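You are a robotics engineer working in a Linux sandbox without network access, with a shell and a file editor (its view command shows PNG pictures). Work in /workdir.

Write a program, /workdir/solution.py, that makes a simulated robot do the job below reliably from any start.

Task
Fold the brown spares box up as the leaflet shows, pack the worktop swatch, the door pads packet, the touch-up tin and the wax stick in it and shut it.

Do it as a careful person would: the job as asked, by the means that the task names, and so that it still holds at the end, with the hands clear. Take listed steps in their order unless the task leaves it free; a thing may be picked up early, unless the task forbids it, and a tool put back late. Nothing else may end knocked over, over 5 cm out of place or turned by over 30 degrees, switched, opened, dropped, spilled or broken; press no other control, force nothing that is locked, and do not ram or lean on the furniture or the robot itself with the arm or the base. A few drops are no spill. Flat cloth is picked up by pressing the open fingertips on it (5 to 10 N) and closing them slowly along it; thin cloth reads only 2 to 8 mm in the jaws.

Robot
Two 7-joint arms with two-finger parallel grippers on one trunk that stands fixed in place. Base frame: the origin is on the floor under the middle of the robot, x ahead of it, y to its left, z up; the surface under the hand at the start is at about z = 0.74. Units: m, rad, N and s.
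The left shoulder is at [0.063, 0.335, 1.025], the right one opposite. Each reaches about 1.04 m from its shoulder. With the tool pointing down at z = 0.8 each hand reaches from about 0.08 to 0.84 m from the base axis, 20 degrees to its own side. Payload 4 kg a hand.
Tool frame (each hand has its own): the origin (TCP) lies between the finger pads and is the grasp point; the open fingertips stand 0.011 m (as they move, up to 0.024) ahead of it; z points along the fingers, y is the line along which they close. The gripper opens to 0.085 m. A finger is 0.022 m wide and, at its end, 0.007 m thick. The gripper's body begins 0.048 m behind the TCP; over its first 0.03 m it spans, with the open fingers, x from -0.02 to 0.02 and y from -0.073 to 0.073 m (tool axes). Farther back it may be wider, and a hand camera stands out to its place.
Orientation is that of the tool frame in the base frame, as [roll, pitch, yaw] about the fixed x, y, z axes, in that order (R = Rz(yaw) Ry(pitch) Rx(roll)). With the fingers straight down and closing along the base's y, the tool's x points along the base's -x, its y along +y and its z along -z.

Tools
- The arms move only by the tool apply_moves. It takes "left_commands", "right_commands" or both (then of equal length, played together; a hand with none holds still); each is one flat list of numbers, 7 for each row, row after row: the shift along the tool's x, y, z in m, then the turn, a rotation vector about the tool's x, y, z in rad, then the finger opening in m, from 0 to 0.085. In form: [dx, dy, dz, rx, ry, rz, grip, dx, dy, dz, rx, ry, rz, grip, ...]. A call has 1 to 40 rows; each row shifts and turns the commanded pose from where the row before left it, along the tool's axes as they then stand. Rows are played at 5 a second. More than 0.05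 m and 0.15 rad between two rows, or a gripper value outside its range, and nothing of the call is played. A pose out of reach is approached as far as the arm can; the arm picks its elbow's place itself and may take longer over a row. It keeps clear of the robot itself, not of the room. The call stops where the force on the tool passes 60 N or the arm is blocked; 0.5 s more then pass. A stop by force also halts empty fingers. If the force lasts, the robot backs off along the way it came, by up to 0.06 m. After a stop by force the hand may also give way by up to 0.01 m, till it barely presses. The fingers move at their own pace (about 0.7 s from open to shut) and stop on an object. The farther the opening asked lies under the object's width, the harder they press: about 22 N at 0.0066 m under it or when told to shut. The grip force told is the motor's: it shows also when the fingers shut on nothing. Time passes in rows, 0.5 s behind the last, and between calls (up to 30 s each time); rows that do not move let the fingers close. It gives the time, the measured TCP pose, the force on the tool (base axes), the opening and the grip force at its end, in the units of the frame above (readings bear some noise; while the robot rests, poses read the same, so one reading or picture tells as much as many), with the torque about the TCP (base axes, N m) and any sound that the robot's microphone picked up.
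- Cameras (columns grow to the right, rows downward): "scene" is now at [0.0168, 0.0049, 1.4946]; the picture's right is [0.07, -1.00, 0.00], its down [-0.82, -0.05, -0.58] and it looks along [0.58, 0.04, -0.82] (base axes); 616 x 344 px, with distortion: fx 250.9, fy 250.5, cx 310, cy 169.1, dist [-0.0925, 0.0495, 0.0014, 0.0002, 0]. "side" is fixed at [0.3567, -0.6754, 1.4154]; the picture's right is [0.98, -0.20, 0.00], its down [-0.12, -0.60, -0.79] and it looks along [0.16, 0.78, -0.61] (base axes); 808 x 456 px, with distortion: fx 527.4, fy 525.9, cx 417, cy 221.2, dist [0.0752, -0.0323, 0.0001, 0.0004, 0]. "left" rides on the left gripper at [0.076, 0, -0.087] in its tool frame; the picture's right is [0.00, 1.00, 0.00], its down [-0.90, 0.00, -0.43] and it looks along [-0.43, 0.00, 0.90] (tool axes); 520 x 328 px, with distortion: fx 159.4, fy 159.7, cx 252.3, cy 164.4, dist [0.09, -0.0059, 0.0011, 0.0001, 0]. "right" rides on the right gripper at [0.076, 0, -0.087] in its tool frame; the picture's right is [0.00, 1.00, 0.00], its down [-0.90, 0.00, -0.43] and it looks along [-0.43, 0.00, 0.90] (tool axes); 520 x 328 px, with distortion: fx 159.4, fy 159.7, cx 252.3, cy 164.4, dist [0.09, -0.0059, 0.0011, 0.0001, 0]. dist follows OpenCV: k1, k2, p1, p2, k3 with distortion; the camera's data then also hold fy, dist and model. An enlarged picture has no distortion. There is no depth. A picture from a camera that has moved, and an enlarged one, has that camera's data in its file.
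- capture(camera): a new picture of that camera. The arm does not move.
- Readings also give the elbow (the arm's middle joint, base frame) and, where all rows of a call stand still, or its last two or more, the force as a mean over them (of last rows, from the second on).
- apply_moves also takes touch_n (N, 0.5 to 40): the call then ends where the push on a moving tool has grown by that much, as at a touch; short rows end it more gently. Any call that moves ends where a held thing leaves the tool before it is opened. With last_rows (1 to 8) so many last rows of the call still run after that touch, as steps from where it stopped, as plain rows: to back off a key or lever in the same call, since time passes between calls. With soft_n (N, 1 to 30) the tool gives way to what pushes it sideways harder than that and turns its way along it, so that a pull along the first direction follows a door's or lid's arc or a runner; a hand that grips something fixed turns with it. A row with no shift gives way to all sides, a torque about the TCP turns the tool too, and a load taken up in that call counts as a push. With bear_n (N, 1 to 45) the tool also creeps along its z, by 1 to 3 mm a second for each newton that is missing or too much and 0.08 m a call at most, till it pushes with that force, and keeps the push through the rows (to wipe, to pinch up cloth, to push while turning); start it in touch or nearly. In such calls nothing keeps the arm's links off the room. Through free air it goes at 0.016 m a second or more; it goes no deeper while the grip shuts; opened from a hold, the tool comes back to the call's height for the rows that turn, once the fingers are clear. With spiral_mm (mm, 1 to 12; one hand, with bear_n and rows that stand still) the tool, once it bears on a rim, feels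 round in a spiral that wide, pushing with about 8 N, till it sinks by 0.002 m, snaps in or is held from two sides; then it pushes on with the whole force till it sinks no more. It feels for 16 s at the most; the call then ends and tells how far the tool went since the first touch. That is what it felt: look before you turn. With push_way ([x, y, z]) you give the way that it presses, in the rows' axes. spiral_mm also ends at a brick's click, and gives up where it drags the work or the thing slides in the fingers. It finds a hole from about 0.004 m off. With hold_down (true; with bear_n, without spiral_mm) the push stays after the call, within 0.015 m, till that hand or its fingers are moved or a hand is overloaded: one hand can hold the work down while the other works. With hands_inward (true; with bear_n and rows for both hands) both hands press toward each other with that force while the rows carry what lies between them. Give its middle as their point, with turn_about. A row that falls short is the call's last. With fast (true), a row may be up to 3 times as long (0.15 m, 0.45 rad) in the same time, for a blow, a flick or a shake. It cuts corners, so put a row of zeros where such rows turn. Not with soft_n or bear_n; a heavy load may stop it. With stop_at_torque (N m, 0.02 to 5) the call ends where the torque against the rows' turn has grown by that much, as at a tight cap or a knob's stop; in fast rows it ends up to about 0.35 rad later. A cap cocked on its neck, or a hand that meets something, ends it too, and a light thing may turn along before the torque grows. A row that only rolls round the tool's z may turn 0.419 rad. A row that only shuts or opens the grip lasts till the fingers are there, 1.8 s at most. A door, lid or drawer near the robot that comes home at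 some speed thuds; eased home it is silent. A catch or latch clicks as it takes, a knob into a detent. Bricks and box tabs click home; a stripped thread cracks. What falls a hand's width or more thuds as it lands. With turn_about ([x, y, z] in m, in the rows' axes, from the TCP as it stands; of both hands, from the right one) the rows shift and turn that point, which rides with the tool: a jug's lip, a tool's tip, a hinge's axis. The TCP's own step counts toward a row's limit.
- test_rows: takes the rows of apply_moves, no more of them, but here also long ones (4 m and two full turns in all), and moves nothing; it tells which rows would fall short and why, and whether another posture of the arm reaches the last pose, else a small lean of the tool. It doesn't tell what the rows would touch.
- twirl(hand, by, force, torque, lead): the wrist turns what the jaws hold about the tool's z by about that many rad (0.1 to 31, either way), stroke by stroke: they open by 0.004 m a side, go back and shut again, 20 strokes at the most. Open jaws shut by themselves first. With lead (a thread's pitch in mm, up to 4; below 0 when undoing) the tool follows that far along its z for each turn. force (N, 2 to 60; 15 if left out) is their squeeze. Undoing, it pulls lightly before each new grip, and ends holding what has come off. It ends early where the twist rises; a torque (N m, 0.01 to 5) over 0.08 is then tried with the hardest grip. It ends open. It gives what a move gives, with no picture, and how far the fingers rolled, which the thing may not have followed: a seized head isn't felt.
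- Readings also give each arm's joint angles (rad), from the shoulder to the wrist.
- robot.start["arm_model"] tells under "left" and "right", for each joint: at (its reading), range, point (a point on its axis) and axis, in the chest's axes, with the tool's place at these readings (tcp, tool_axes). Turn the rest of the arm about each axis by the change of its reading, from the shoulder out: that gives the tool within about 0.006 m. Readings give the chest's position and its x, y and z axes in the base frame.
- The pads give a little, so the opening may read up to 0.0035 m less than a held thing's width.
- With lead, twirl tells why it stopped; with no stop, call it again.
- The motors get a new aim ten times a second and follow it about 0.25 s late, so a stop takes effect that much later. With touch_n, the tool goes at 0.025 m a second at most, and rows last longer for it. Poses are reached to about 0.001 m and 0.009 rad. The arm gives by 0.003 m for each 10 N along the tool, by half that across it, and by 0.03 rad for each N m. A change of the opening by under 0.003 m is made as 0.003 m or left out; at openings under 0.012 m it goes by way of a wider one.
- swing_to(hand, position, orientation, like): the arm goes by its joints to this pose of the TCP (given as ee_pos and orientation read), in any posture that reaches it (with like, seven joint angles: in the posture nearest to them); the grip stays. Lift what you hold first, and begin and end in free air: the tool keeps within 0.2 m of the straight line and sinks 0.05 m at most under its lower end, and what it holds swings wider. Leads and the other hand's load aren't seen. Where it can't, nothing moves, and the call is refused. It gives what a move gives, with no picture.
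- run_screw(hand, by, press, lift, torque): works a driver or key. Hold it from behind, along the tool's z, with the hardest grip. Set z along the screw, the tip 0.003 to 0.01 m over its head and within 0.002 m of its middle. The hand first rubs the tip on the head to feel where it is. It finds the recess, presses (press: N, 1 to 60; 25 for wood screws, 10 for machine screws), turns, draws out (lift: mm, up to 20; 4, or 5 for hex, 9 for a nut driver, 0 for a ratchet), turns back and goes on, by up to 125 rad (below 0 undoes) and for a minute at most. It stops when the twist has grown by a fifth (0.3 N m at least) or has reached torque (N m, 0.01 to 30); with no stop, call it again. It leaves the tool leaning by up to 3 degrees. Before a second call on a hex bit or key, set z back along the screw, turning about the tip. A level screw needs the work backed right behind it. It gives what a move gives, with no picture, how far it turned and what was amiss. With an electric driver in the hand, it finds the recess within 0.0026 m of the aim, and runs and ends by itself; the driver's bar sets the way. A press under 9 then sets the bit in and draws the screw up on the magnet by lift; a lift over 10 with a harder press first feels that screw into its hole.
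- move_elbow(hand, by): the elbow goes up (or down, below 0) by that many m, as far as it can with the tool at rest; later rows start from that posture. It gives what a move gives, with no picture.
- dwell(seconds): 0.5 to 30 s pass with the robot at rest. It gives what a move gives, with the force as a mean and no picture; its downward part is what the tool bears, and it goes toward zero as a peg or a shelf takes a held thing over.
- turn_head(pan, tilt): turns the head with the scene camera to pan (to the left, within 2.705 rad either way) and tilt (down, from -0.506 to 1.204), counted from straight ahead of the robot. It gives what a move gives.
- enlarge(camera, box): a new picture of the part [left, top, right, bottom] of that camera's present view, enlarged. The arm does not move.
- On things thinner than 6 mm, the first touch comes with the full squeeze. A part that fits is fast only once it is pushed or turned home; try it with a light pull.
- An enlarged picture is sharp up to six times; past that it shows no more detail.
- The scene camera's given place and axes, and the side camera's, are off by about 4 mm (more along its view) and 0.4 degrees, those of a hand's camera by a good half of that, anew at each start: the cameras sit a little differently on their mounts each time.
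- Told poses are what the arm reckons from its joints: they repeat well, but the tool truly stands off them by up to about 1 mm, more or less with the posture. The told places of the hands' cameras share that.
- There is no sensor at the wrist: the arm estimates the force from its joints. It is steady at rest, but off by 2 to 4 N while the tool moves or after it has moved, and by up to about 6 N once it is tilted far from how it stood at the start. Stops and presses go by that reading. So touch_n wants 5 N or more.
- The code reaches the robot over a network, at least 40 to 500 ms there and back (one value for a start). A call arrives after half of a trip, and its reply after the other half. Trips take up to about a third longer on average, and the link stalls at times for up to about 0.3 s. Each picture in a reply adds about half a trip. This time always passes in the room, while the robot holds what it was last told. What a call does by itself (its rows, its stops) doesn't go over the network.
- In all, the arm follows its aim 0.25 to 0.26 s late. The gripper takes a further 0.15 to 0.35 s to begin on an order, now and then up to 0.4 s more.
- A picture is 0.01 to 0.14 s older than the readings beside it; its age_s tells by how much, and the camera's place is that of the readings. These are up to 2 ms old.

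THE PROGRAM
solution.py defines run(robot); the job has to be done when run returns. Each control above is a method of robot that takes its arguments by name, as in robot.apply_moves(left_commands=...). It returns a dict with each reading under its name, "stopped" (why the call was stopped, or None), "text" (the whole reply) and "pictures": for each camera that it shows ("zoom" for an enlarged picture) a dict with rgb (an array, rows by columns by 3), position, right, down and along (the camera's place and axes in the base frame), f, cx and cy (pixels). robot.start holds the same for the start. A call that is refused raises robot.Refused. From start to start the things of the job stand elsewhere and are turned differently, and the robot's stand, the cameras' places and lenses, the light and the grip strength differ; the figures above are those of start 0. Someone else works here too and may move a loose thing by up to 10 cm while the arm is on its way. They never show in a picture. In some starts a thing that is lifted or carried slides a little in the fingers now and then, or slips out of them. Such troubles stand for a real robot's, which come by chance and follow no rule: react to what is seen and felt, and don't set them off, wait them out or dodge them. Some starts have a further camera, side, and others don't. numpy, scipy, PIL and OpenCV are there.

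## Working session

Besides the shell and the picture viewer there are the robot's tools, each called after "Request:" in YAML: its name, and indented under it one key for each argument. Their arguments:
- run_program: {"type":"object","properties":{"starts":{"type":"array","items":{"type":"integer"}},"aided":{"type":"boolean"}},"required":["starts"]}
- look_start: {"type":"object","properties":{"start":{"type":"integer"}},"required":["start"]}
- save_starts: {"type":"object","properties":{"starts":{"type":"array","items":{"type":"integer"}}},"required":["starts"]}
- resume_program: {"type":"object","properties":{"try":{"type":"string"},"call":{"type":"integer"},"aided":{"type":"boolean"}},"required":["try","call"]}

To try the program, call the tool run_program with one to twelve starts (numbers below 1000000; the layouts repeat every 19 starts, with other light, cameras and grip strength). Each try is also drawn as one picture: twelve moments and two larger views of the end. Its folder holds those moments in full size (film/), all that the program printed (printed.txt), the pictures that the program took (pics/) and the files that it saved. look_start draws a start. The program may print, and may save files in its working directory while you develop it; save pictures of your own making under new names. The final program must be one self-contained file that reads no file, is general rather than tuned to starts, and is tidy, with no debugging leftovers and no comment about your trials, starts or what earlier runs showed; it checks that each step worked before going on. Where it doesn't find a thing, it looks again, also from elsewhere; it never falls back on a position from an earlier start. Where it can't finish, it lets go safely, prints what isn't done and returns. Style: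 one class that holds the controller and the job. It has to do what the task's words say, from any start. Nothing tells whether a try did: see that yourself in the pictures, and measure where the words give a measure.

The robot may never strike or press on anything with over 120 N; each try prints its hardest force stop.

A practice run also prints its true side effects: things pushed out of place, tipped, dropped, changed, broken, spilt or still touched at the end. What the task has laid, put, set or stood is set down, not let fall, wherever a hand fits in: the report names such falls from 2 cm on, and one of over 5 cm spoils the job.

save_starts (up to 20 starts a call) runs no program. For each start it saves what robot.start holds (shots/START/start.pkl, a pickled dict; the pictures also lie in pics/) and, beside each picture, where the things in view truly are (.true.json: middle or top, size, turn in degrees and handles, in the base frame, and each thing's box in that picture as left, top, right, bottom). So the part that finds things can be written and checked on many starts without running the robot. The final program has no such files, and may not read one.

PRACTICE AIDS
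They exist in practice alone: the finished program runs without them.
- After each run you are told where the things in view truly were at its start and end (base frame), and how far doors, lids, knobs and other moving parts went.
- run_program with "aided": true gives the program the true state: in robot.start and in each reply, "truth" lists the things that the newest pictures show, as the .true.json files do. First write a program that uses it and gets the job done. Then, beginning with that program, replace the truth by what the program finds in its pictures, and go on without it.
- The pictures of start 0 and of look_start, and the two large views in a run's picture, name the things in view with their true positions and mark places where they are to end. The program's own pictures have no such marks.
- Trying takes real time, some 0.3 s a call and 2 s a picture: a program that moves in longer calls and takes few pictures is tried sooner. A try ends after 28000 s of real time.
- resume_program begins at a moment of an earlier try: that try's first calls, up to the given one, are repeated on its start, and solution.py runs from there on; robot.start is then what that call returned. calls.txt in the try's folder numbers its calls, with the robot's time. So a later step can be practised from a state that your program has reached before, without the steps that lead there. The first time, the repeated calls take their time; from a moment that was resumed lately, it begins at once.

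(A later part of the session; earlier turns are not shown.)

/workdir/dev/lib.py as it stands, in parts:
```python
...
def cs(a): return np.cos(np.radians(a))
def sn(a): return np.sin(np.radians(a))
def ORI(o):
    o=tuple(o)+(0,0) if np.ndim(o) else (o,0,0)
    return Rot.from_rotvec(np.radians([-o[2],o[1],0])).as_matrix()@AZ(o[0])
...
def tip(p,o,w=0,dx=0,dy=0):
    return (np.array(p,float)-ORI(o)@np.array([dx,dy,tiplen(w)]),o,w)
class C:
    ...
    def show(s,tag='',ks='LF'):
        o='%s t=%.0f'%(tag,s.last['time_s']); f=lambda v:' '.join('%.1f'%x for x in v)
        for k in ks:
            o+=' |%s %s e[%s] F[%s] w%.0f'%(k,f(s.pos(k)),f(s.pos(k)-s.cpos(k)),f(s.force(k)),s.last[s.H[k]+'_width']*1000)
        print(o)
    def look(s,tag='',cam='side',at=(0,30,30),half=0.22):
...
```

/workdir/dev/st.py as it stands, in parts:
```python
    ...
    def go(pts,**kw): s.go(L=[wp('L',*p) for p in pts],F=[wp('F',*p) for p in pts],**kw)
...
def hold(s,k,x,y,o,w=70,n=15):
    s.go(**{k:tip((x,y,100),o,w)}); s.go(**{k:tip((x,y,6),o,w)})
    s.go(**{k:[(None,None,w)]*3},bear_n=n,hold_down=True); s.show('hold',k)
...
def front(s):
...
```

```bash
cd /workdir && ls dev runs | head -80
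```

```text
dev:
e1.py
e2.py
e3.py
e4.py
e5.py
e6.py
e7.py
lib.py
st.py
util.py

runs:
002_start0
003_start0
004_start0
005_start0
006_start0
007_start14
008_start14
009_start14
010_start14
011_start14
012_start14
013_start0
014_start14
015_start14
016_start14
```

```bash
cd /workdir && cat dev/lib.py && cat dev/st.py && cat dev/e6.py dev/e7.py && cat dev/util.py
```

```text
import numpy as np, cv2, time, re
from scipy.spatial.transform import Rotation as Rot
np.set_printoptions(precision=4,suppress=True,linewidth=200)
def Rz(a): return Rot.from_euler('z',a,degrees=True).as_matrix()
def Rx(a): return Rot.from_euler('x',a,degrees=True).as_matrix()
def Ry(a): return Rot.from_euler('y',a,degrees=True).as_matrix()
DOWN=np.diag([-1.,1,-1])
def AZ(a): return Rz(a-180)@DOWN
def tiplen(w): return 11+(np.sqrt(57.15**2-(w/2-5)**2)-43.1)*13/13.85
def cs(a): return np.cos(np.radians(a))
def sn(a): return np.sin(np.radians(a))
def ORI(o):
    o=tuple(o)+(0,0) if np.ndim(o) else (o,0,0)
    return Rot.from_rotvec(np.radians([-o[2],o[1],0])).as_matrix()@AZ(o[0])
def UNORI(R,near):
    up=-R[:,2]; a=np.degrees(np.arccos(np.clip(up[2],-1,1))); d=up[:2]/max(1e-9,np.linalg.norm(up[:2]))*a
    x=Rot.from_rotvec(np.radians([-d[1],d[0],0])).as_matrix().T@R[:,0]
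    az=np.degrees(np.arctan2(x[1],x[0]))
    return np.array([near+(az-near+180)%360-180,d[0],d[1]])
def tip(p,o,w=0,dx=0,dy=0):
    return (np.array(p,float)-ORI(o)@np.array([dx,dy,tiplen(w)]),o,w)
class C:
    """poses are in the (maybe mirrored) box frame, mm"""
    def __init__(s,robot):
        s.r=robot; s.last=robot.start; s.cmd={}; s.grip={}; s.T={}; s.cams={}; s.az={}
        for h in ('left','right'):
            s.cmd[h]=s.meas(h); s.grip[h]=min(0.085,max(0,s.last[h+'_width']))
            d=np.array(s.last[h+'_ee_pos'])-s.last[h+'_elbow']; q7=np.degrees(s.last[h+'_joint angles'][6])
            s.az[h]=UNORI(s.cmd[h][1],np.degrees(np.arctan2(d[1],d[0]))+(q7 if h=='right' else -q7))[0]
        s.truth(robot.start)
    def truth(s,r):
        t=r.get('truth') or []
        for x in t: s.T[x['name'].replace('brown spares box ','')]=x
        return t
    def meas(s,h):
        return np.array(s.last[h+'_ee_pos']),Rot.from_euler('xyz',s.last[h+'_orientation']).as_matrix()
    def box(s,c=None,yaw=None):
        if c is None:
            b=s.T['brown spares box']; c=b['centre']; yaw=b['yaw']
        s.mir=cs(yaw)<0; s.M=np.diag([1.,-1 if s.mir else 1,1]); s.yaw=yaw
        s.c=np.array([c[0],c[1],0.74]); s.B=Rz(yaw+180*s.mir)@s.M
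        s.H={'L':'right','F':'left'} if s.mir else {'L':'left','F':'right'}
    def P(s,x,y,z): return s.c+s.B@np.array([x,y,z])/1000
    def inb(s,p): return (s.B.T@(np.array(p)-s.c)*1000).round(2)
    def pos(s,k): return s.inb(s.meas(s.H[k])[0])
    def cpos(s,k): return s.inb(s.cmd[s.H[k]][0])
    def cori(s,k): return UNORI(s.B.T@s.cmd[s.H[k]][1]@s.M,s.az[s.H[k]]*(-1 if s.mir else 1))
    def force(s,k): return s.B.T@np.array(s.last[s.H[k]+'_ft_force'])
    def go(s,L=None,F=None,step=40,turn=7.5,**kw):
        W={k:([w] if isinstance(w,tuple) else w) for k,w in (('L',L),('F',F)) if w is not None}
        n=max(len(w) for w in W.values())
        P={k:[] for k in W}; cur={k:(s.cpos(k),s.cori(k),s.grip[s.H[k]]*1000) for k in W}
        for i in range(n):
            m=1; tg={}
            for k,w in W.items():
                p,o,g=w[min(i,len(w)-1)]
                if o is not None and not np.ndim(o): o=(o,0,0)
                tg[k]=tuple(c if v is None else np.array(v,float) for c,v in zip(cur[k],(p,o,g)))
                d=tg[k][1]-cur[k][1]
                m=max(m,int(np.ceil(np.linalg.norm(tg[k][0]-cur[k][0])/step)),int(np.ceil((abs(d[0])+np.hypot(d[1],d[2]))/turn)))
            for k in W:
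                for j in range(1,m+1):
                    P[k].append((cur[k][0]+(tg[k][0]-cur[k][0])*j/m,cur[k][1]+(tg[k][1]-cur[k][1])*j/m,tg[k][2]))
                cur[k]=tg[k]
        N=len(next(iter(P.values())))
        a=0
        while a<N:
            args={}
            for k in W:
                h=s.H[k]; p,R=s.cmd[h]; rows=[]
                for q,o,g in P[k][a:a+40]:
                    q=s.P(*q); Q=s.B@ORI(o)@s.M
                    rows+=list(R.T@(q-p))+list(Rot.from_matrix(R.T@Q).as_rotvec())+[g/1000]; p,R=q,Q
                args[h+'_commands']=[float(x) for x in rows]; s.cmd[h]=(p,R); s.grip[h]=g/1000; s.az[h]=o[0]*(-1 if s.mir else 1)
            r=s.last=s.r.apply_moves(**args,**kw)
            extra=[l for l in r['text'].split('\n') if not l.startswith(('time_s','left_','right_','chest','head','left joints','right joints'))]
            if extra: print('   !',' | '.join(extra)[:200].split('; the commanded')[0])
            if 'out of reach' in r['text']: raise RuntimeError('reach')
            if r['stopped'] or 'bear_n' in kw or 'soft_n' in kw:
                for k in W: s.cmd[s.H[k]]=s.meas(s.H[k])
                if r['stopped'] and 'held thing' in r['stopped']:
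                    a+=max(1,int(re.search(r'row (\d+)',r['text']).group(1))-1); 
                    rest={k:[(q,o,g) for q,o,g in P[k][min(a,N-1):]] for k in W}
                    return s.go(**rest,step=step,turn=turn,**kw)
                if r['stopped']: break
            a+=40
        return r
    def show(s,tag='',ks='LF'):
        o='%s t=%.0f'%(tag,s.last['time_s']); f=lambda v:' '.join('%.1f'%x for x in v)
        for k in ks:
            o+=' |%s %s e[%s] F[%s] w%.0f'%(k,f(s.pos(k)),f(s.pos(k)-s.cpos(k)),f(s.force(k)),s.last[s.H[k]+'_width']*1000)
        print(o)
    def look(s,tag='',cam='side',at=(0,30,30),half=0.22):
        if cam not in s.cams: s.cams[cam]=s.r.start.get('pictures',{}).get(cam) or s.r.capture(camera=cam)['pictures'][cam]
        p=s.cams[cam]
        d=s.P(*at)-p['position']; z=d@p['along']
        u=p['cx']+p['f']*(d@p['right'])/z; v=p['cy']+p['f']*(d@p['down'])/z; w=p['f']*half/z; hh=w*0.56
        H,Wd=p['rgb'].shape[:2]
        r=s.r.enlarge(camera=cam,box=[int(max(0,u-w)),int(max(0,v-hh)),int(min(Wd,u+w)),int(min(H,v+hh))])
        t=s.truth(r)
        b=[x for x in t if x['name']=='brown spares box']
        def nm(n):
            n=n[17:].replace('lid flap','FLAP').replace('lid wing','wing').replace('back wall','BACK').replace('front wall','FRONT').replace('wall top','TOP').replace('inner wall','INNER').replace('front ear','fe').replace('back ear','be')
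            a,c=('far','nr') if s.mir else ('nr','far')
            return n.replace('left ',a+'_').replace('right ',c+'_')
        for x in t:
            if 'now' in x: s.T[nm(x['name'])]=x
        print('  LOOK',tag,'%s %s t%s'%(s.inb(b[0]['centre']),round((b[0]['yaw']-s.yaw+180)%360-180)*(-1 if s.mir else 1),b[0].get('tilt')) if b else '',' '.join(sorted('%s=%.0f'%(nm(x['name']),x['now']) for x in t if 'now' in x and abs(x['now'])>0.6)))
        return r
    def relocate(s,tag='',**k):
        r=s.look(tag,**k); t=r['truth']
        b=[x for x in t if x['name']=='brown spares box'][0]
        ax=[np.arctan2(x['axis'][1],x['axis'][0])+(np.pi if 'front' in x['name'] else 0) for x in t if x['name'][17:] in ('back wall','front wall')]
        yaw=np.degrees(ax[0]) if ax else b['yaw']
        s.box(b['centre'],b['yaw']+np.clip((yaw-b['yaw']+180)%360-180,-.5,.5))
def sides(s,over=152):
    w=60; O={'L':-180,'F':180}; SG={'L':-1,'F':1}; RISE={'L':-0.1,'F':0.28}
    def wp(k,x,z,f,lean=0):
        return tip((SG[k]*(x+11-0.8*f),0,z-RISE[k]*f),(O[k],SG[k]*lean,0),w)
    def go(pts,**kw): s.go(L=[wp('L',*p) for p in pts],F=[wp('F',*p) for p in pts],**kw)
    s.go(L=(None,-90,w),F=(None,90,w))
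    go([(155,130,0)]); go([(154,8,0)])
    go([(152,0,0),(146.7,0,0),(146.7,0,12),(146.7,4,12),(146.7,5,20),(146.2,13,20),(144.5,19,20),(142,25,19)],step=2.5); s.show('broke')
    go([(152,9,0)],step=3); s.look('rel')
    def arc(a,load=1):
        f=load*min(14,300/(55*max(sn(a),0.1)))
        if a<=90: return (91.6+55*cs(a)+1.5*sn(a),max(1,55*sn(a)-9),f,0)
        return (91.6+46*cs(a)+1.5*sn(a),1.5+45*sn(a)-1.5*cs(a)-0.9*max(0,a-110)/5,f*sn(a),min(20,(a-90)*0.45))
    go([arc(10,0)]+[arc(a) for a in np.arange(15,over+1,5)],step=5); s.show('over')
    s.r.dwell(seconds=5); s.look('held')
    go([arc(a,0) for a in np.arange(over,99,-10)]+[(115,56,0,0),(135,70,0,0),(135,120,0,0)],step=10)
    s.relocate('rel')
def hold(s,k,x,y,o,w=70,n=15):
    s.go(**{k:tip((x,y,100),o,w)}); s.go(**{k:tip((x,y,6),o,w)})
    s.go(**{k:[(None,None,w)]*3},bear_n=n,hold_down=True); s.show('hold',k)
def ears(s,sx,k,over=158):
    """k folds its own end's ear on side sx while the other hand grips that side"""
    h='F' if k=='L' else 'L'; sy=1 if k=='L' else -1
    A=84; ho=(-90*sy,sx*(90-A),-sy*15); o=(90*sy,sx*(90-A),sy*10)
    def onside(u,y,r):
        return (sx*(91.6+r*cs(A)-u*sn(A)),y,1.5+r*sn(A)+u*cs(A))
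    def at(a,r=27,d=42):
        return tip(onside(d*sn(a)-14.5*cs(a),sy*(83.3+d*cs(a)+14.5*sn(a)),r),o,0)
    s.go(**{h:[tip(onside(0,-sy*62,85),ho,45),tip(onside(0,-sy*50,28),ho,45)],k:[at(-35,85),at(-35)]},step=25)
    s.go(**{h:[tip(onside(0,-sy*50,28),ho,0)]*4}); s.show('grip')
    s.go(**{k:[at(a) for a in np.arange(-20,over+1,(over+20)/16)]},step=10); s.show('ear'); s.look('held')
    s.go(**{k:[at(a) for a in np.arange(over-15,50,-15)]+[at(55,85)]},step=15)
    s.go(**{h:[(None,None,40)]*3+[tip(onside(0,-sy*62,85),ho,45)]},step=20); s.relocate('rel')
def front(s):
    hold(s,'L',0,35,(90,0,15),n=25)
    W=56; o=(0,0,0); fy=np.sign(ORI(o)[1,1])
    def fin(y,z,w): return tip((0,y,z),o,w,0,fy*w/2)   # inner finger: inner face at y, tip at z
    def lift(a,f,lap=3):
        y=-86.6-115*cs(a)-1.5*sn(a); z=1.5+115*sn(a)-1.5*cs(a)
        return fin(y-6.5+0.8*f,max(z-lap,-0.3),W)
    s.go(F=[fin(-216,100,W),fin(-216,8,W)])
    s.go(F=[fin(-213,-0.3,W),lift(0,0),lift(0,10)],step=3); s.show('push')
    s.go(F=[lift(a,f) for a,f in ((3,10),(6,10),(10,10),(15,9),(20,8))],step=4); s.show('20'); s.look()
    s.go(F=[lift(a,3/sn(a),4) for a in range(25,86,5)],step=11); s.show('85'); s.look()
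    V=np.array([[0,0],[6.5,0],[12.5,6.5]])
    def roll(a,f=7,r=42,clear=None):
        d=np.array([sn(a),cs(a)]); n=np.array([-cs(a),sn(a)])
        c=np.array([-86.6,56.5])+6.6*np.array([sn(a/2),cs(a/2)])+r*d+(1.5-0.8*f)*n
        v=V[np.argmin(V@n+1e-3*V[:,0]*(a>=90))]
        y,z=c-v
        w=W if clear is None else min(W,y+88.1+clear)
        return fin(y,z,w)
    s.go(F=[roll(0,3),roll(10),roll(20),roll(30),roll(45)],step=6); s.show('r45'); s.look()
    s.go(F=[roll(a) for a in (55,65,75,85,95)],step=6); s.show('r95'); s.look()
    s.go(F=[roll(105,clear=8),roll(115,clear=8),roll(125,clear=5),roll(135,clear=3)],step=5); s.show('r135'); s.look()
    s.go(F=[roll(145,3,clear=2),roll(155,0,clear=1),roll(165,0,clear=0)],step=4); s.show('r165'); s.look()
    s.go(F=[tip((0,-83.3,18),o,0)]*5); s.show('shut'); s.look()
    s.go(F=[tip((0,-83.3,18),o,30)]*3+[tip((0,-83.3,90),o,30)],step=15); s.look('rel')
def run(robot):
    s=C(robot); s.box()
    sides(s)
    s.go(L=tip((-100,100,130),(90,0,15),45),F=tip((100,-130,130),(-90,0,0),0))
    for sx,k in ((-1,'F'),(-1,'L'),(1,'L'),(1,'F')): ears(s,sx,k)
def run(robot):
    s=C(robot); s.box((0.473,0.035),-176); s.relocate()
    s.go(L=tip((0,60,120),(90,0,15),70),F=tip((0,-200,120),0,56))
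    front(s)
import numpy as np, json, cv2, pickle
from PIL import Image
def loadpic(base):
    p=json.load(open(base+'.json')); p['rgb']=np.array(Image.open(base+'.png').convert('RGB'))
    for k in ('position','right','down','along'): p[k]=np.array(p[k])
    return p
def project(p,P):
    d=np.asarray(P,float)-p['position']
    z=d@p['along']; x=d@p['right']/z; y=d@p['down']/z
    if 'dist' in p:
        k1,k2,p1,p2,k3=p['dist']; r2=x*x+y*y; g=1+k1*r2+k2*r2*r2+k3*r2**3
        x,y=x*g+2*p1*x*y+p2*(r2+2*x*x), y*g+p1*(r2+2*y*y)+2*p2*x*y
    return np.stack([p['f']*x+p['cx'],p.get('fy',p['f'])*y+p['cy']],-1)
def rect(p,c,yaw,xr,yr,res,z=0.743):
    # rows: box x, cols: box y
    xs=np.arange(xr[0],xr[1],res); ys=np.arange(yr[0],yr[1],res)
    X,Y=np.meshgrid(xs,ys,indexing='ij'); ca,sa=np.cos(yaw),np.sin(yaw)
    P=np.stack([c[0]+ca*X-sa*Y,c[1]+sa*X+ca*Y,np.full_like(X,z)],-1)
    uv=project(p,P).astype(np.float32)
    return cv2.remap(p['rgb'],uv[...,0],uv[...,1],cv2.INTER_CUBIC)
```

View /workdir/start0/pics/000_side.png

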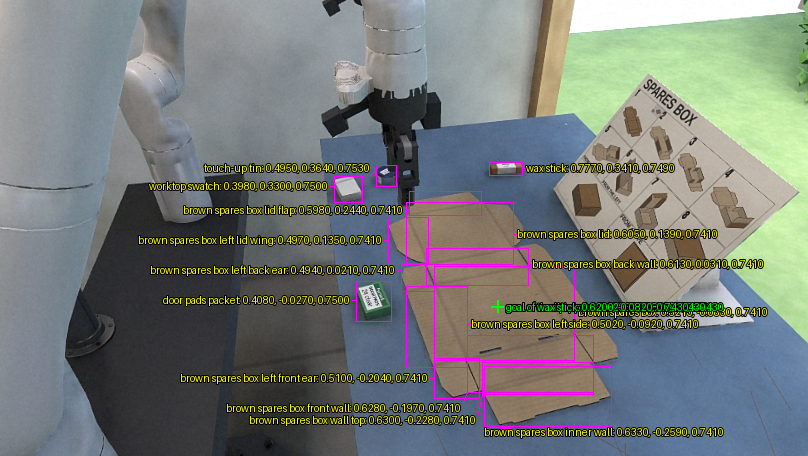

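```bash
cd /workdir && ls runs/016_start14 runs/016_start14/pics runs/016_start14/film; cat runs/016_start14/printed.txt; python3 -c "
import json
t=json.load(open('shots/14/pics/000_side.true.json')) if __import__('os').path.exists('shots/14/pics/000_side.true.json') else None
print(json.dumps(t)[:3000])"; ls shots/14 shots/14/pics
```

```text
runs/016_start14:
calls.txt
film
film.png
pics
printed.txt
solution.py

runs/016_start14/film:
00_0s.png
01_14s.png
02_24s.png
03_35s.png
04_52s.png
05_65s.png
06_71s.png
07_86s.png
08_99s.png
09_113s.png
10_119s.png
11_130s.png

runs/016_start14/pics:
056_zoom.json
056_zoom.png
057_side.json
057_side.png
058_zoom.json
058_zoom.png
068_zoom.json
068_zoom.png
070_zoom.json
070_zoom.png
073_zoom.json
073_zoom.png
075_zoom.json
075_zoom.png
077_zoom.json
077_zoom.png
080_zoom.json
080_zoom.png
082_zoom.json
082_zoom.png
084_zoom.json
084_zoom.png
  LOOK  [0. 0. 2.] 0 t0 far_be=84 far_fe=81 far_side=84 nr_be=81 nr_fe=83
hold t=106 |L 0.8 38.4 20.3 e[0.0 0.0 0.0] F[-5.2 6.2 23.2] w72
push t=110 |L 0.8 38.1 20.2 e[0.0 -0.3 -0.1] F[-5.0 6.2 23.9] w73 |F 0.4 -230.6 19.4 e[0.4 -2.5 0.0] F[0.9 -3.6 2.4] w58
20 t=113 |L 1.0 37.9 20.3 e[0.2 -0.5 0.0] F[-4.9 5.8 23.9] w73 |F 0.7 -223.8 55.9 e[0.7 -0.6 -0.2] F[0.5 0.4 -0.1] w56
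  LOOK  [1.   0.08 1.  ] 0 t0 INNER=1 TOP=1 far_be=84 far_fe=81 far_side=84 nr_be=81 nr_fe=83 nr_side=84
85 t=116 |L 1.2 37.7 20.4 e[0.4 -0.7 0.1] F[-4.4 6.5 23.6] w73 |F -1.0 -130.2 130.9 e[-1.0 0.0 -0.7] F[1.2 -0.5 -0.4] w56
  LOOK  [ 1.08 -0.92  1.  ] 0 t0 INNER=1 TOP=1 far_be=84 far_fe=81 far_side=84 nr_be=81 nr_fe=83 nr_side=84
r45 t=119 |L 1.4 37.4 20.4 e[0.6 -1.0 0.1] F[-4.2 6.2 23.4] w72 |F -0.3 -86.3 108.8 e[-0.3 -0.3 -0.2] F[1.2 -0.3 -0.5] w56
  LOOK  [ 1.08 -0.92  1.  ] 0 t0 INNER=1 TOP=1 far_be=84 far_fe=81 far_side=84 nr_be=81 nr_fe=83 nr_side=84
r95 t=122 |L 1.4 37.2 20.4 e[0.6 -1.2 0.1] F[-4.3 6.0 23.6] w72 |F -0.5 -68.3 72.5 e[-0.5 -0.1 -0.4] F[0.9 -0.7 0.9] w56
  LOOK  [ 1.08 -0.92  1.  ] 0 t0 INNER=1 TOP=1 far_be=84 far_fe=81 far_side=84 nr_be=81 nr_fe=83 nr_side=84
r135 t=124 |L 1.6 37.0 20.1 e[0.8 -1.3 -0.2] F[-4.2 5.7 23.5] w72 |F -0.7 -72.5 48.8 e[-0.7 -0.1 -0.2] F[1.3 0.8 -0.1] w37
  LOOK  [ 1.08 -0.92  1.  ] 0 t0 INNER=1 TOP=1 far_be=84 far_fe=81 far_side=84 nr_be=81 nr_fe=83 nr_side=84
r165 t=126 |L 1.6 36.9 20.1 e[0.8 -1.4 -0.2] F[-4.1 5.7 23.4] w72 |F -0.6 -77.9 41.1 e[-0.6 0.0 -0.0] F[0.9 0.5 -0.1] w20
  LOOK  [ 1.08 -0.92  1.  ] 0 t0 INNER=1 TOP=1 far_be=84 far_fe=81 far_side=84 nr_be=81 nr_fe=83 nr_side=84
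shut t=127 |L 1.7 36.9 20.1 e[0.9 -1.5 -0.2] F[-4.2 5.6 23.4] w72 |F -0.8 -83.2 41.3 e[-0.8 0.1 -0.7] F[1.6 0.5 0.1] w0
  LOOK  [ 1.08 -0.92  1.  ] 0 t0 INNER=1 TOP=1 far_be=84 far_fe=81 far_side=84 nr_be=81 nr_fe=83 nr_side=84
  LOOK rel [ 1.15 -1.92  1.  ] 0 t0 INNER=1 TOP=1 far_be=84 far_fe=81 far_side=84 nr_be=81 nr_fe=83 nr_side=84
{"time_s": 0.0, "things": [{"name": "brown spares box", "centre": [0.471, 0.035, 0.741], "size": [0.183, 0.173, 0.003], "yaw": -176.0, "tilt": 0, "foot_top_z": [0.74, 0.743], "box": [341, 184, 440, 248]}, {"name": "worktop swatch", "centre": [0.468, 0.37, 0.75], "size": [0.07, 0.045, 0.02], "yaw": -162.0, "tilt": 0, "foot_top_z": [0.74, 0.76], "box": [344, 129, 374, 148]}, {"name": "brown spares box inside", "top": [0.471, 0.033, 0.743], "size": [0.156, 0.136], "yaw": -176.0}, {"name": "door pads packet", "centre": [0.54, -0.441, 0.75], "size": [0.065, 0.045, 0.02], "yaw": -119.0, "tilt": 0, "foot_top_z": [0.74, 0.76], "box": [487, 364, 521, 414]}, {"name": "touch-up tin", "centre": [0.597, 0.271, 0.753], "size": [0.05, 0.05, 0.026], "yaw": -119.0, "tilt": 0, "foot_top_z": [0.74, 0.766], "box": [403, 140, 422, 157]}, {"name": "wax stick", "centre": [0.755, 0.199, 0.749], "size": [0.075, 0.02, 0.018], "yaw": 65.0, "tilt": 0, "foot_top_z": [0.74, 0.758], "box": [472, 144, 481, 165]}, {"name": "brown spares box back wall", "centre": [0.478, -0.079, 0.741], "moves": "turns", "axis": [-1.0, -0.06, 0.0], "pivot": [0.477, -0.052, 0.741], "now": -0.0, "shut_open": [90.0, 0.0], "box": [360, 228, 450, 266]}, {"name": "brown spares box right back ear", "centre": [0.359, -0.085, 0.741], "handles": [[0.365, -0.107, 0.741]], "moves": "turns", "axis": [-1.0, -0.06, 0.0], "pivot": [0.357, -0.056, 0.741], "now": 0.0, "shut_open": [90.0, 0.0], "box": [336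, 247, 366, 272]}, {"name": "brown spares box lid", "centre": [0.485, -0.188, 0.741], "moves": "turns", "axis": [-1.0, -0.06, 0.0], "pivot": [0.48, -0.106, 0.741], "now": 0.0, "shut_open": [90.0, 0.0], "box": [369, 244, 482, 328]}, {"name": "brown spares box right lid wing", "centre": [0.377, -0.198, 0.741], "handles": [[0.36, -0.212, 0.741]], "moves": "turns", "axis": [-0.06, 1.0, 0.0], "pivot": [0.398, -0.193, 0.741], "now": 0.0, "shut_open": [90.0, 0.0], "box": [354, 267, 393, 325]}, {"name": "brown spares box left back ear", "centre": [0.597, -0.07, 0.741], "handles": [[0.588, -0.093, 0.741]], "moves": "turns", "axis": [-1.0, -0.06, 0.0], "pivot": [0.596, -0.041, 0.741], "now": 0.0, "shut_open": [90.0, 0.0], "box": [441, 221, 469, 245]}, {"name": "brown spares box right side", "centre": [0.352, 0.027, 0.741], "moves": "turns", "axis": [-0.06, 1.0, 0.0], "pivot": [0.38, 0.029, 0.741], "now": -0.0, "shut_open": [90.0, 0.0], "box": [319, 202, 360, 254]}, {"name": "brown spares box left lid wing", "centre": [0.594, -0.185, 0.741], "handles": [[0.612, -0.196, 0.741]], "moves": "turns", "axis": [0.06, -1.0, 0.0], "pivot": [0.572, -0.183, 0.741], "now": 0.0, "shut_open": [90.0, 0.0], "box": [449, 246, 498, 298]}, {"name": "brown spares box inner wall", "centre": [0.46, 0.21, 0.741], "handles": [[0.459, 0.229, 0.741]], "moves": "turns", "axis": [1.0, 0.06, 0.0], "pivot": [0.462, 0.183, 0.741], "now": -0.0, "shut_open": [90.0, 0.0], "box": [333, 161, 404, 186]}, {"name": "brown spares box wall top", "centre": [0.462, 0
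shots/14:
pics
start.pkl

shots/14/pics:
000_left.json
000_left.png
000_left.true.json
000_right.json
000_right.png
000_right.true.json
000_scene.json
000_scene.png
000_scene.true.json
000_side.json
000_side.png
000_side.true.json
```

```bash
cd /workdir && python3 - <<'E'
s=open('dev/st.py').read()
i=s.index('def front(s):')
s=s[:i]+'''def front(s):
    hold(s,'L',0,35,(90,0,15),n=25)
    o=(0,0,0); fy=np.sign(ORI(o)[1,1])
    def fin(y,z,w): return tip((0,y,z),o,w,0,fy*w/2)   # inner finger: inner face at y, tip at z
    def lift(a,f,lap=3):
        y=-86.6-115*cs(a)-1.5*sn(a); z=1.5+115*sn(a)-1.5*cs(a)
        return fin(y-6.5+0.8*f,max(z-lap,-0.3),0)
    s.go(F=[fin(-216,100,0),fin(-216,8,0)])
    s.go(F=[fin(-213,-0.3,0),lift(0,0),lift(0,13)],step=3); s.show('push')
    s.go(F=[lift(a,f) for a,f in ((3,13),(6,13),(10,12),(15,10),(20,8))],step=4); s.show('20'); s.look()
    s.go(F=[lift(a,3/sn(a),4) for a in range(25,56,5)],step=11); s.show('55'); s.look()
    s.go(F=[lift(a,3/sn(a),4) for a in range(60,86,5)],step=11); s.show('85'); s.look()
    V=np.array([[0,0],[6.5,0],[12.5,6.5]])
    def roll(a,w,f=7,r=42,clear=None):
        d=np.array([sn(a),cs(a)]); n=np.array([-cs(a),sn(a)])
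        c=np.array([-86.6,56.5])+6.6*np.array([sn(a/2),cs(a/2)])+r*d+(1.5-0.8*f)*n
        v=V[np.argmin(V@n+1e-3*V[:,0]*(a>=90))]
        y,z=c-v
        if clear is not None: w=min(w,y+88.1+clear)
        return fin(y,z,w)
    s.go(F=[roll(0,0,3),roll(10,0),roll(20,0),roll(30,0),roll(45,0),roll(60,0)],step=6); s.show('r60'); s.look()
    s.go(F=[roll(60+i,4*i) for i in range(1,16)],step=6); s.show('r75'); s.look()
    s.go(F=[roll(a,60) for a in (85,95)],step=6); s.show('r95'); s.look()
    s.go(F=[roll(105,60,clear=8),roll(115,60,clear=8),roll(125,60,clear=5),roll(135,60,clear=3)],step=5); s.show('r135'); s.look()
    s.go(F=[roll(145,60,3,clear=2),roll(155,60,0,clear=1),roll(165,60,0,clear=0)],step=4); s.show('r165'); s.look()
    s.go(F=[tip((0,-83.3,18),o,0)]*5); s.show('shut'); s.look()
    s.go(F=[tip((0,-83.3,18),o,30)]*3+[tip((0,-83.3,90),o,30)],step=15); s.look('rel')
'''
open('dev/st.py','w').write(s)
E
sed -i 's/F=tip((0,-200,120),0,56)/F=tip((0,-200,120),0,0)/' dev/e7.py; cat dev/lib.py dev/st.py dev/e7.py > solution.py
```

```text
(no output)
```

Request:
resume_program:
  try: "runs/015_start14"
  call: 41
  aided: true

```text
start 14: the program ran to its end; ended at 133 s after 28 calls; force stops 0; side effects: spares box is still touched; picture: runs/017_start14/film.png
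truly, at the start (base frame, m): brown spares box middle [0.471, 0.035, 0.741], turned -176.0 degrees; worktop swatch middle [0.468, 0.37, 0.75], turned -162.0 degrees; brown spares box inside top [0.471, 0.033, 0.743], turned -176.0 degrees; door pads packet middle [0.54, -0.441, 0.75], turned -119.0 degrees; touch-up tin middle [0.597, 0.271, 0.753], turned -119.0 degrees; wax stick middle [0.755, 0.199, 0.749], turned 65.0 degrees; brown spares box back wall middle [0.478, -0.079, 0.741], turned to -0.0 degrees (shut 90.0, open 0.0); brown spares box right back ear middle [0.359, -0.085, 0.741], turned to 0.0 degrees (shut 90.0, open 0.0); brown spares box lid middle [0.485, -0.188, 0.741], turned to 0.0 degrees (shut 90.0, open 0.0); brown spares box right lid wing middle [0.377, -0.198, 0.741], turned to 0.0 degrees (shut 90.0, open 0.0); brown spares box left back ear middle [0.597, -0.07, 0.741], turned to 0.0 degrees (shut 90.0, open 0.0); brown spares box right side middle [0.352, 0.027, 0.741], turned to -0.0 degrees (shut 90.0, open 0.0); brown spares box left lid wing middle [0.594, -0.185, 0.741], turned to 0.0 degrees (shut 90.0, open 0.0); brown spares box inner wall middle [0.46, 0.21, 0.741], turned to -0.0 degrees (shut 90.0, open 0.0); brown spares box wall top middle [0.462, 0.18, 0.741], turned to -0.0 degrees (shut 90.0, open 0.0); brown spares box left side middle [0.59, 0.042, 0.741], turned to 0.0 degrees (shut 90.0, open 0.0)
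truly, at the end (base frame, m): brown spares box middle [0.475, 0.036, 0.741], turned -175.0 degrees; worktop swatch middle [0.468, 0.37, 0.75], turned -162.0 degrees; brown spares box inside top [0.475, 0.034, 0.743], turned -175.0 degrees; door pads packet middle [0.54, -0.441, 0.75], turned -119.0 degrees; touch-up tin middle [0.597, 0.271, 0.753], turned -119.0 degrees; wax stick middle [0.755, 0.199, 0.749], turned 65.0 degrees; brown spares box back wall middle [0.484, -0.078, 0.742], turned to 0.1 degrees (shut 90.0, open 0.0); brown spares box left back ear middle [0.547, -0.044, 0.772], turned to 84.4 degrees (shut 90.0, open 0.0); brown spares box right back ear middle [0.416, -0.056, 0.772], turned to 81.3 degrees (shut 90.0, open 0.0); brown spares box left side middle [0.569, 0.044, 0.769], turned to 84.0 degrees (shut 90.0, open 0.0); brown spares box right side middle [0.381, 0.029, 0.769], turned to 84.0 degrees (shut 90.0, open 0.0); brown spares box right front ear middle [0.402, 0.118, 0.772], turned to 82.9 degrees (shut 90.0, open 0.0); brown spares box left front ear middle [0.533, 0.129, 0.772], turned to 80.8 degrees (shut 90.0, open 0.0); brown spares box front wall middle [0.465, 0.15, 0.742], turned to 0.8 degrees (shut 90.0, open 0.0); brown spares box wall top middle [0.463, 0.181, 0.742], turned to -0.5 degrees (shut 90.0, open 0.0); brown spares box inner wall middle [0.461, 0.211, 0.742], turned to -0.5 degrees (shut 90.0, open 0.0)
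truly, parts that move: brown spares box back wall turns from 90 (shut) to 0 (open) degrees: -0 at the start, -0 to 0.1 on the way, 0.1 at the end; brown spares box right back ear turns from 90 (shut) to 0 (open) degrees: 0 at the start, 0 to 81.3 on the way, 81.3 at the end; brown spares box lid turns from 90 (shut) to 0 (open) degrees: 0 at the start, 0 to 0 on the way, 0 at the end; brown spares box right lid wing turns from 90 (shut) to 0 (open) degrees: 0 at the start, 0 to 0 on the way, 0 at the end; brown spares box left back ear turns from 90 (shut) to 0 (open) degrees: 0 at the start, 0 to 84.4 on the way, 84.4 at the end; brown spares box right side turns from 90 (shut) to 0 (open) degrees: -0 at the start, -0 to 84 on the way, 84 at the end; brown spares box left lid wing turns from 90 (shut) to 0 (open) degrees: 0 at the start, 0 to 0 on the way, 0 at the end; brown spares box inner wall turns from 90 (shut) to 0 (open) degrees: -0 at the start, -0.5 to 9.1 on the way, -0.5 at the end
  LOOK  [0. 0. 2.] 0 t0 far_be=84 far_fe=81 far_side=84 nr_be=81 nr_fe=83
hold t=106 |L 0.9 38.2 20.3 e[0.0 0.0 0.0] F[-4.7 6.0 23.2] w73
push t=110 |L 1.2 38.0 20.1 e[0.3 -0.2 -0.2] F[-4.8 5.8 25.1] w73 |F 0.3 -205.7 23.9 e[0.3 -8.0 0.2] F[-0.2 -12.9 4.5] w0
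20 t=112 |L 1.3 38.1 20.1 e[0.4 -0.1 -0.2] F[-4.8 5.8 25.1] w73 |F 0.3 -199.2 59.3 e[0.3 -3.9 -1.1] F[0.8 -6.7 -0.2] w0
  LOOK  [1.   0.08 1.  ] 0 t0 FRONT=9 INNER=9 TOP=10 far_be=84 far_fe=81 far_side=84 nr_be=81 nr_fe=83 nr_side=84
55 t=114 |L 1.3 37.9 20.1 e[0.4 -0.3 -0.2] F[-4.8 5.7 24.9] w73 |F -0.1 -157.9 114.9 e[-0.1 -0.5 0.1] F[0.6 -0.2 0.3] w0
  LOOK  [1.   0.08 1.  ] 0 t0 FRONT=1 far_be=84 far_fe=81 far_side=84 nr_be=81 nr_fe=83 nr_side=84
85 t=116 |L 1.3 37.8 20.1 e[0.4 -0.4 -0.2] F[-4.6 5.6 24.7] w73 |F -0.4 -102.0 135.1 e[-0.4 0.2 -0.8] F[1.3 0.9 -0.4] w0
  LOOK  [1.   0.08 1.  ] 0 t0 FRONT=1 far_be=84 far_fe=81 far_side=84 nr_be=81 nr_fe=83 nr_side=84
r60 t=120 |L 1.2 37.6 20.2 e[0.3 -0.6 -0.1] F[-4.5 5.4 24.5] w73 |F -0.4 -52.0 103.0 e[-0.4 -0.6 -0.7] F[0.7 -0.0 0.3] w0
  LOOK  [1.   0.08 1.  ] 0 t0 FRONT=1 far_be=84 far_fe=81 far_side=84 nr_be=81 nr_fe=83 nr_side=84
r75 t=124 |L 1.4 37.3 20.2 e[0.5 -0.9 -0.1] F[-4.5 5.2 24.6] w73 |F -0.3 -78.5 87.0 e[-0.3 -1.0 -0.4] F[1.4 1.8 -0.1] w60
  LOOK  [ 1.08 -0.92  1.  ] 0 t0 FRONT=1 far_be=84 far_fe=81 far_side=84 nr_be=81 nr_fe=83 nr_side=84
r95 t=125 |L 1.4 37.2 20.2 e[0.5 -1.0 -0.1] F[-4.4 4.9 24.4] w73 |F -0.8 -70.8 71.1 e[-0.8 -0.5 -0.9] F[0.5 0.7 -0.3] w60
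  LOOK  [ 1.08 -0.92  1.  ] 0 t0 FRONT=1 far_be=84 far_fe=81 far_side=84 nr_be=81 nr_fe=83 nr_side=84
r135 t=127 |L 1.4 37.1 20.2 e[0.5 -1.1 -0.1] F[-4.2 4.8 24.3] w73 |F -0.8 -73.1 48.3 e[-0.8 -0.7 -0.8] F[1.0 0.9 0.0] w37
  LOOK  [ 1.08 -0.92  1.  ] 0 t0 FRONT=1 far_be=84 far_fe=81 far_side=84 nr_be=81 nr_fe=83 nr_side=84
r165 t=129 |L 1.4 36.9 20.2 e[0.5 -1.3 -0.1] F[-4.4 4.8 24.4] w73 |F -1.0 -78.5 40.5 e[-1.0 -0.6 -0.6] F[0.4 2.0 0.6] w21
  LOOK  [ 1.08 -0.92  1.  ] 0 t0 FRONT=1 far_be=84 far_fe=81 far_side=84 nr_be=81 nr_fe=83 nr_side=84
shut t=130 |L 1.5 36.8 20.2 e[0.6 -1.4 -0.1] F[-4.3 4.7 24.3] w73 |F -0.2 -83.8 41.7 e[-0.2 -0.5 -0.3] F[0.2 1.4 0.1] w0
  LOOK  [ 1.08 -0.92  1.  ] 0 t0 FRONT=1 far_be=84 far_fe=81 far_side=84 nr_be=81 nr_fe=83 nr_side=84
  LOOK rel [ 2.07 -0.84  1.  ] 0 t0 FRONT=1 far_be=84 far_fe=81 far_side=84 nr_be=81 nr_fe=83 nr_side=84
```

```bash
cd /workdir && python3 - <<'E'
s=open('dev/st.py').read()
i=s.index('def front(s):')
s=s[:i]+'''def strip(phi,a,r,out=1.5):
    d=lambda t:np.array([-cs(t),sn(t)])
    return np.array([-86.6,1.5])+55*d(phi)+6.7*d(phi+a/2)+r*d(phi+a)+out*d(phi+a-90)
def front(s):
    hold(s,'L',0,35,(90,0,15),n=25)
    fy=np.sign(ORI(0)[1,1])
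    def fin(p,w=0,lean=0,off=0): return tip((0,p[0],p[1]),(0,0,-lean),w,0,fy*(w/2+off))   # inner finger
    def edge(t,f,lap=0.3):
        p=strip(t,2*t,53.2)+0.8*f*np.array([cs(t),-sn(t)]); return fin((p[0],max(-0.3,p[1]-lap)),off=6.5)
    s.go(F=[fin((-216,100)),fin((-216,8))])
    s.go(F=[fin((-213,-0.3)),edge(0,0),edge(0,13)],step=3); s.show('push')
    s.go(F=[edge(t,f) for t,f in ((1,13),(2,13),(4,12),(6,11),(8,10),(10,10),(12,10))],step=4); s.show('12'); s.look()
    s.go(F=[edge(t,9) for t in (14,16,18)],step=4); s.show('18'); s.look()
    s.go(F=[edge(t,9) for t in (20,22)],step=4); s.show('22'); s.look()
    s.go(F=[edge(t,8) for t in (24,26)],step=4); s.show('26'); s.look()
    s.go(F=[edge(26,8,8),edge(28,7,12)],step=4); s.show('28'); s.look()
    s.go(F=[fin((-215,25))],step=10); s.show('rel'); s.look()
'''
open('dev/st.py','w').write(s)
E
cat dev/lib.py dev/st.py dev/e7.py > solution.py
```

```text
(no output)
```

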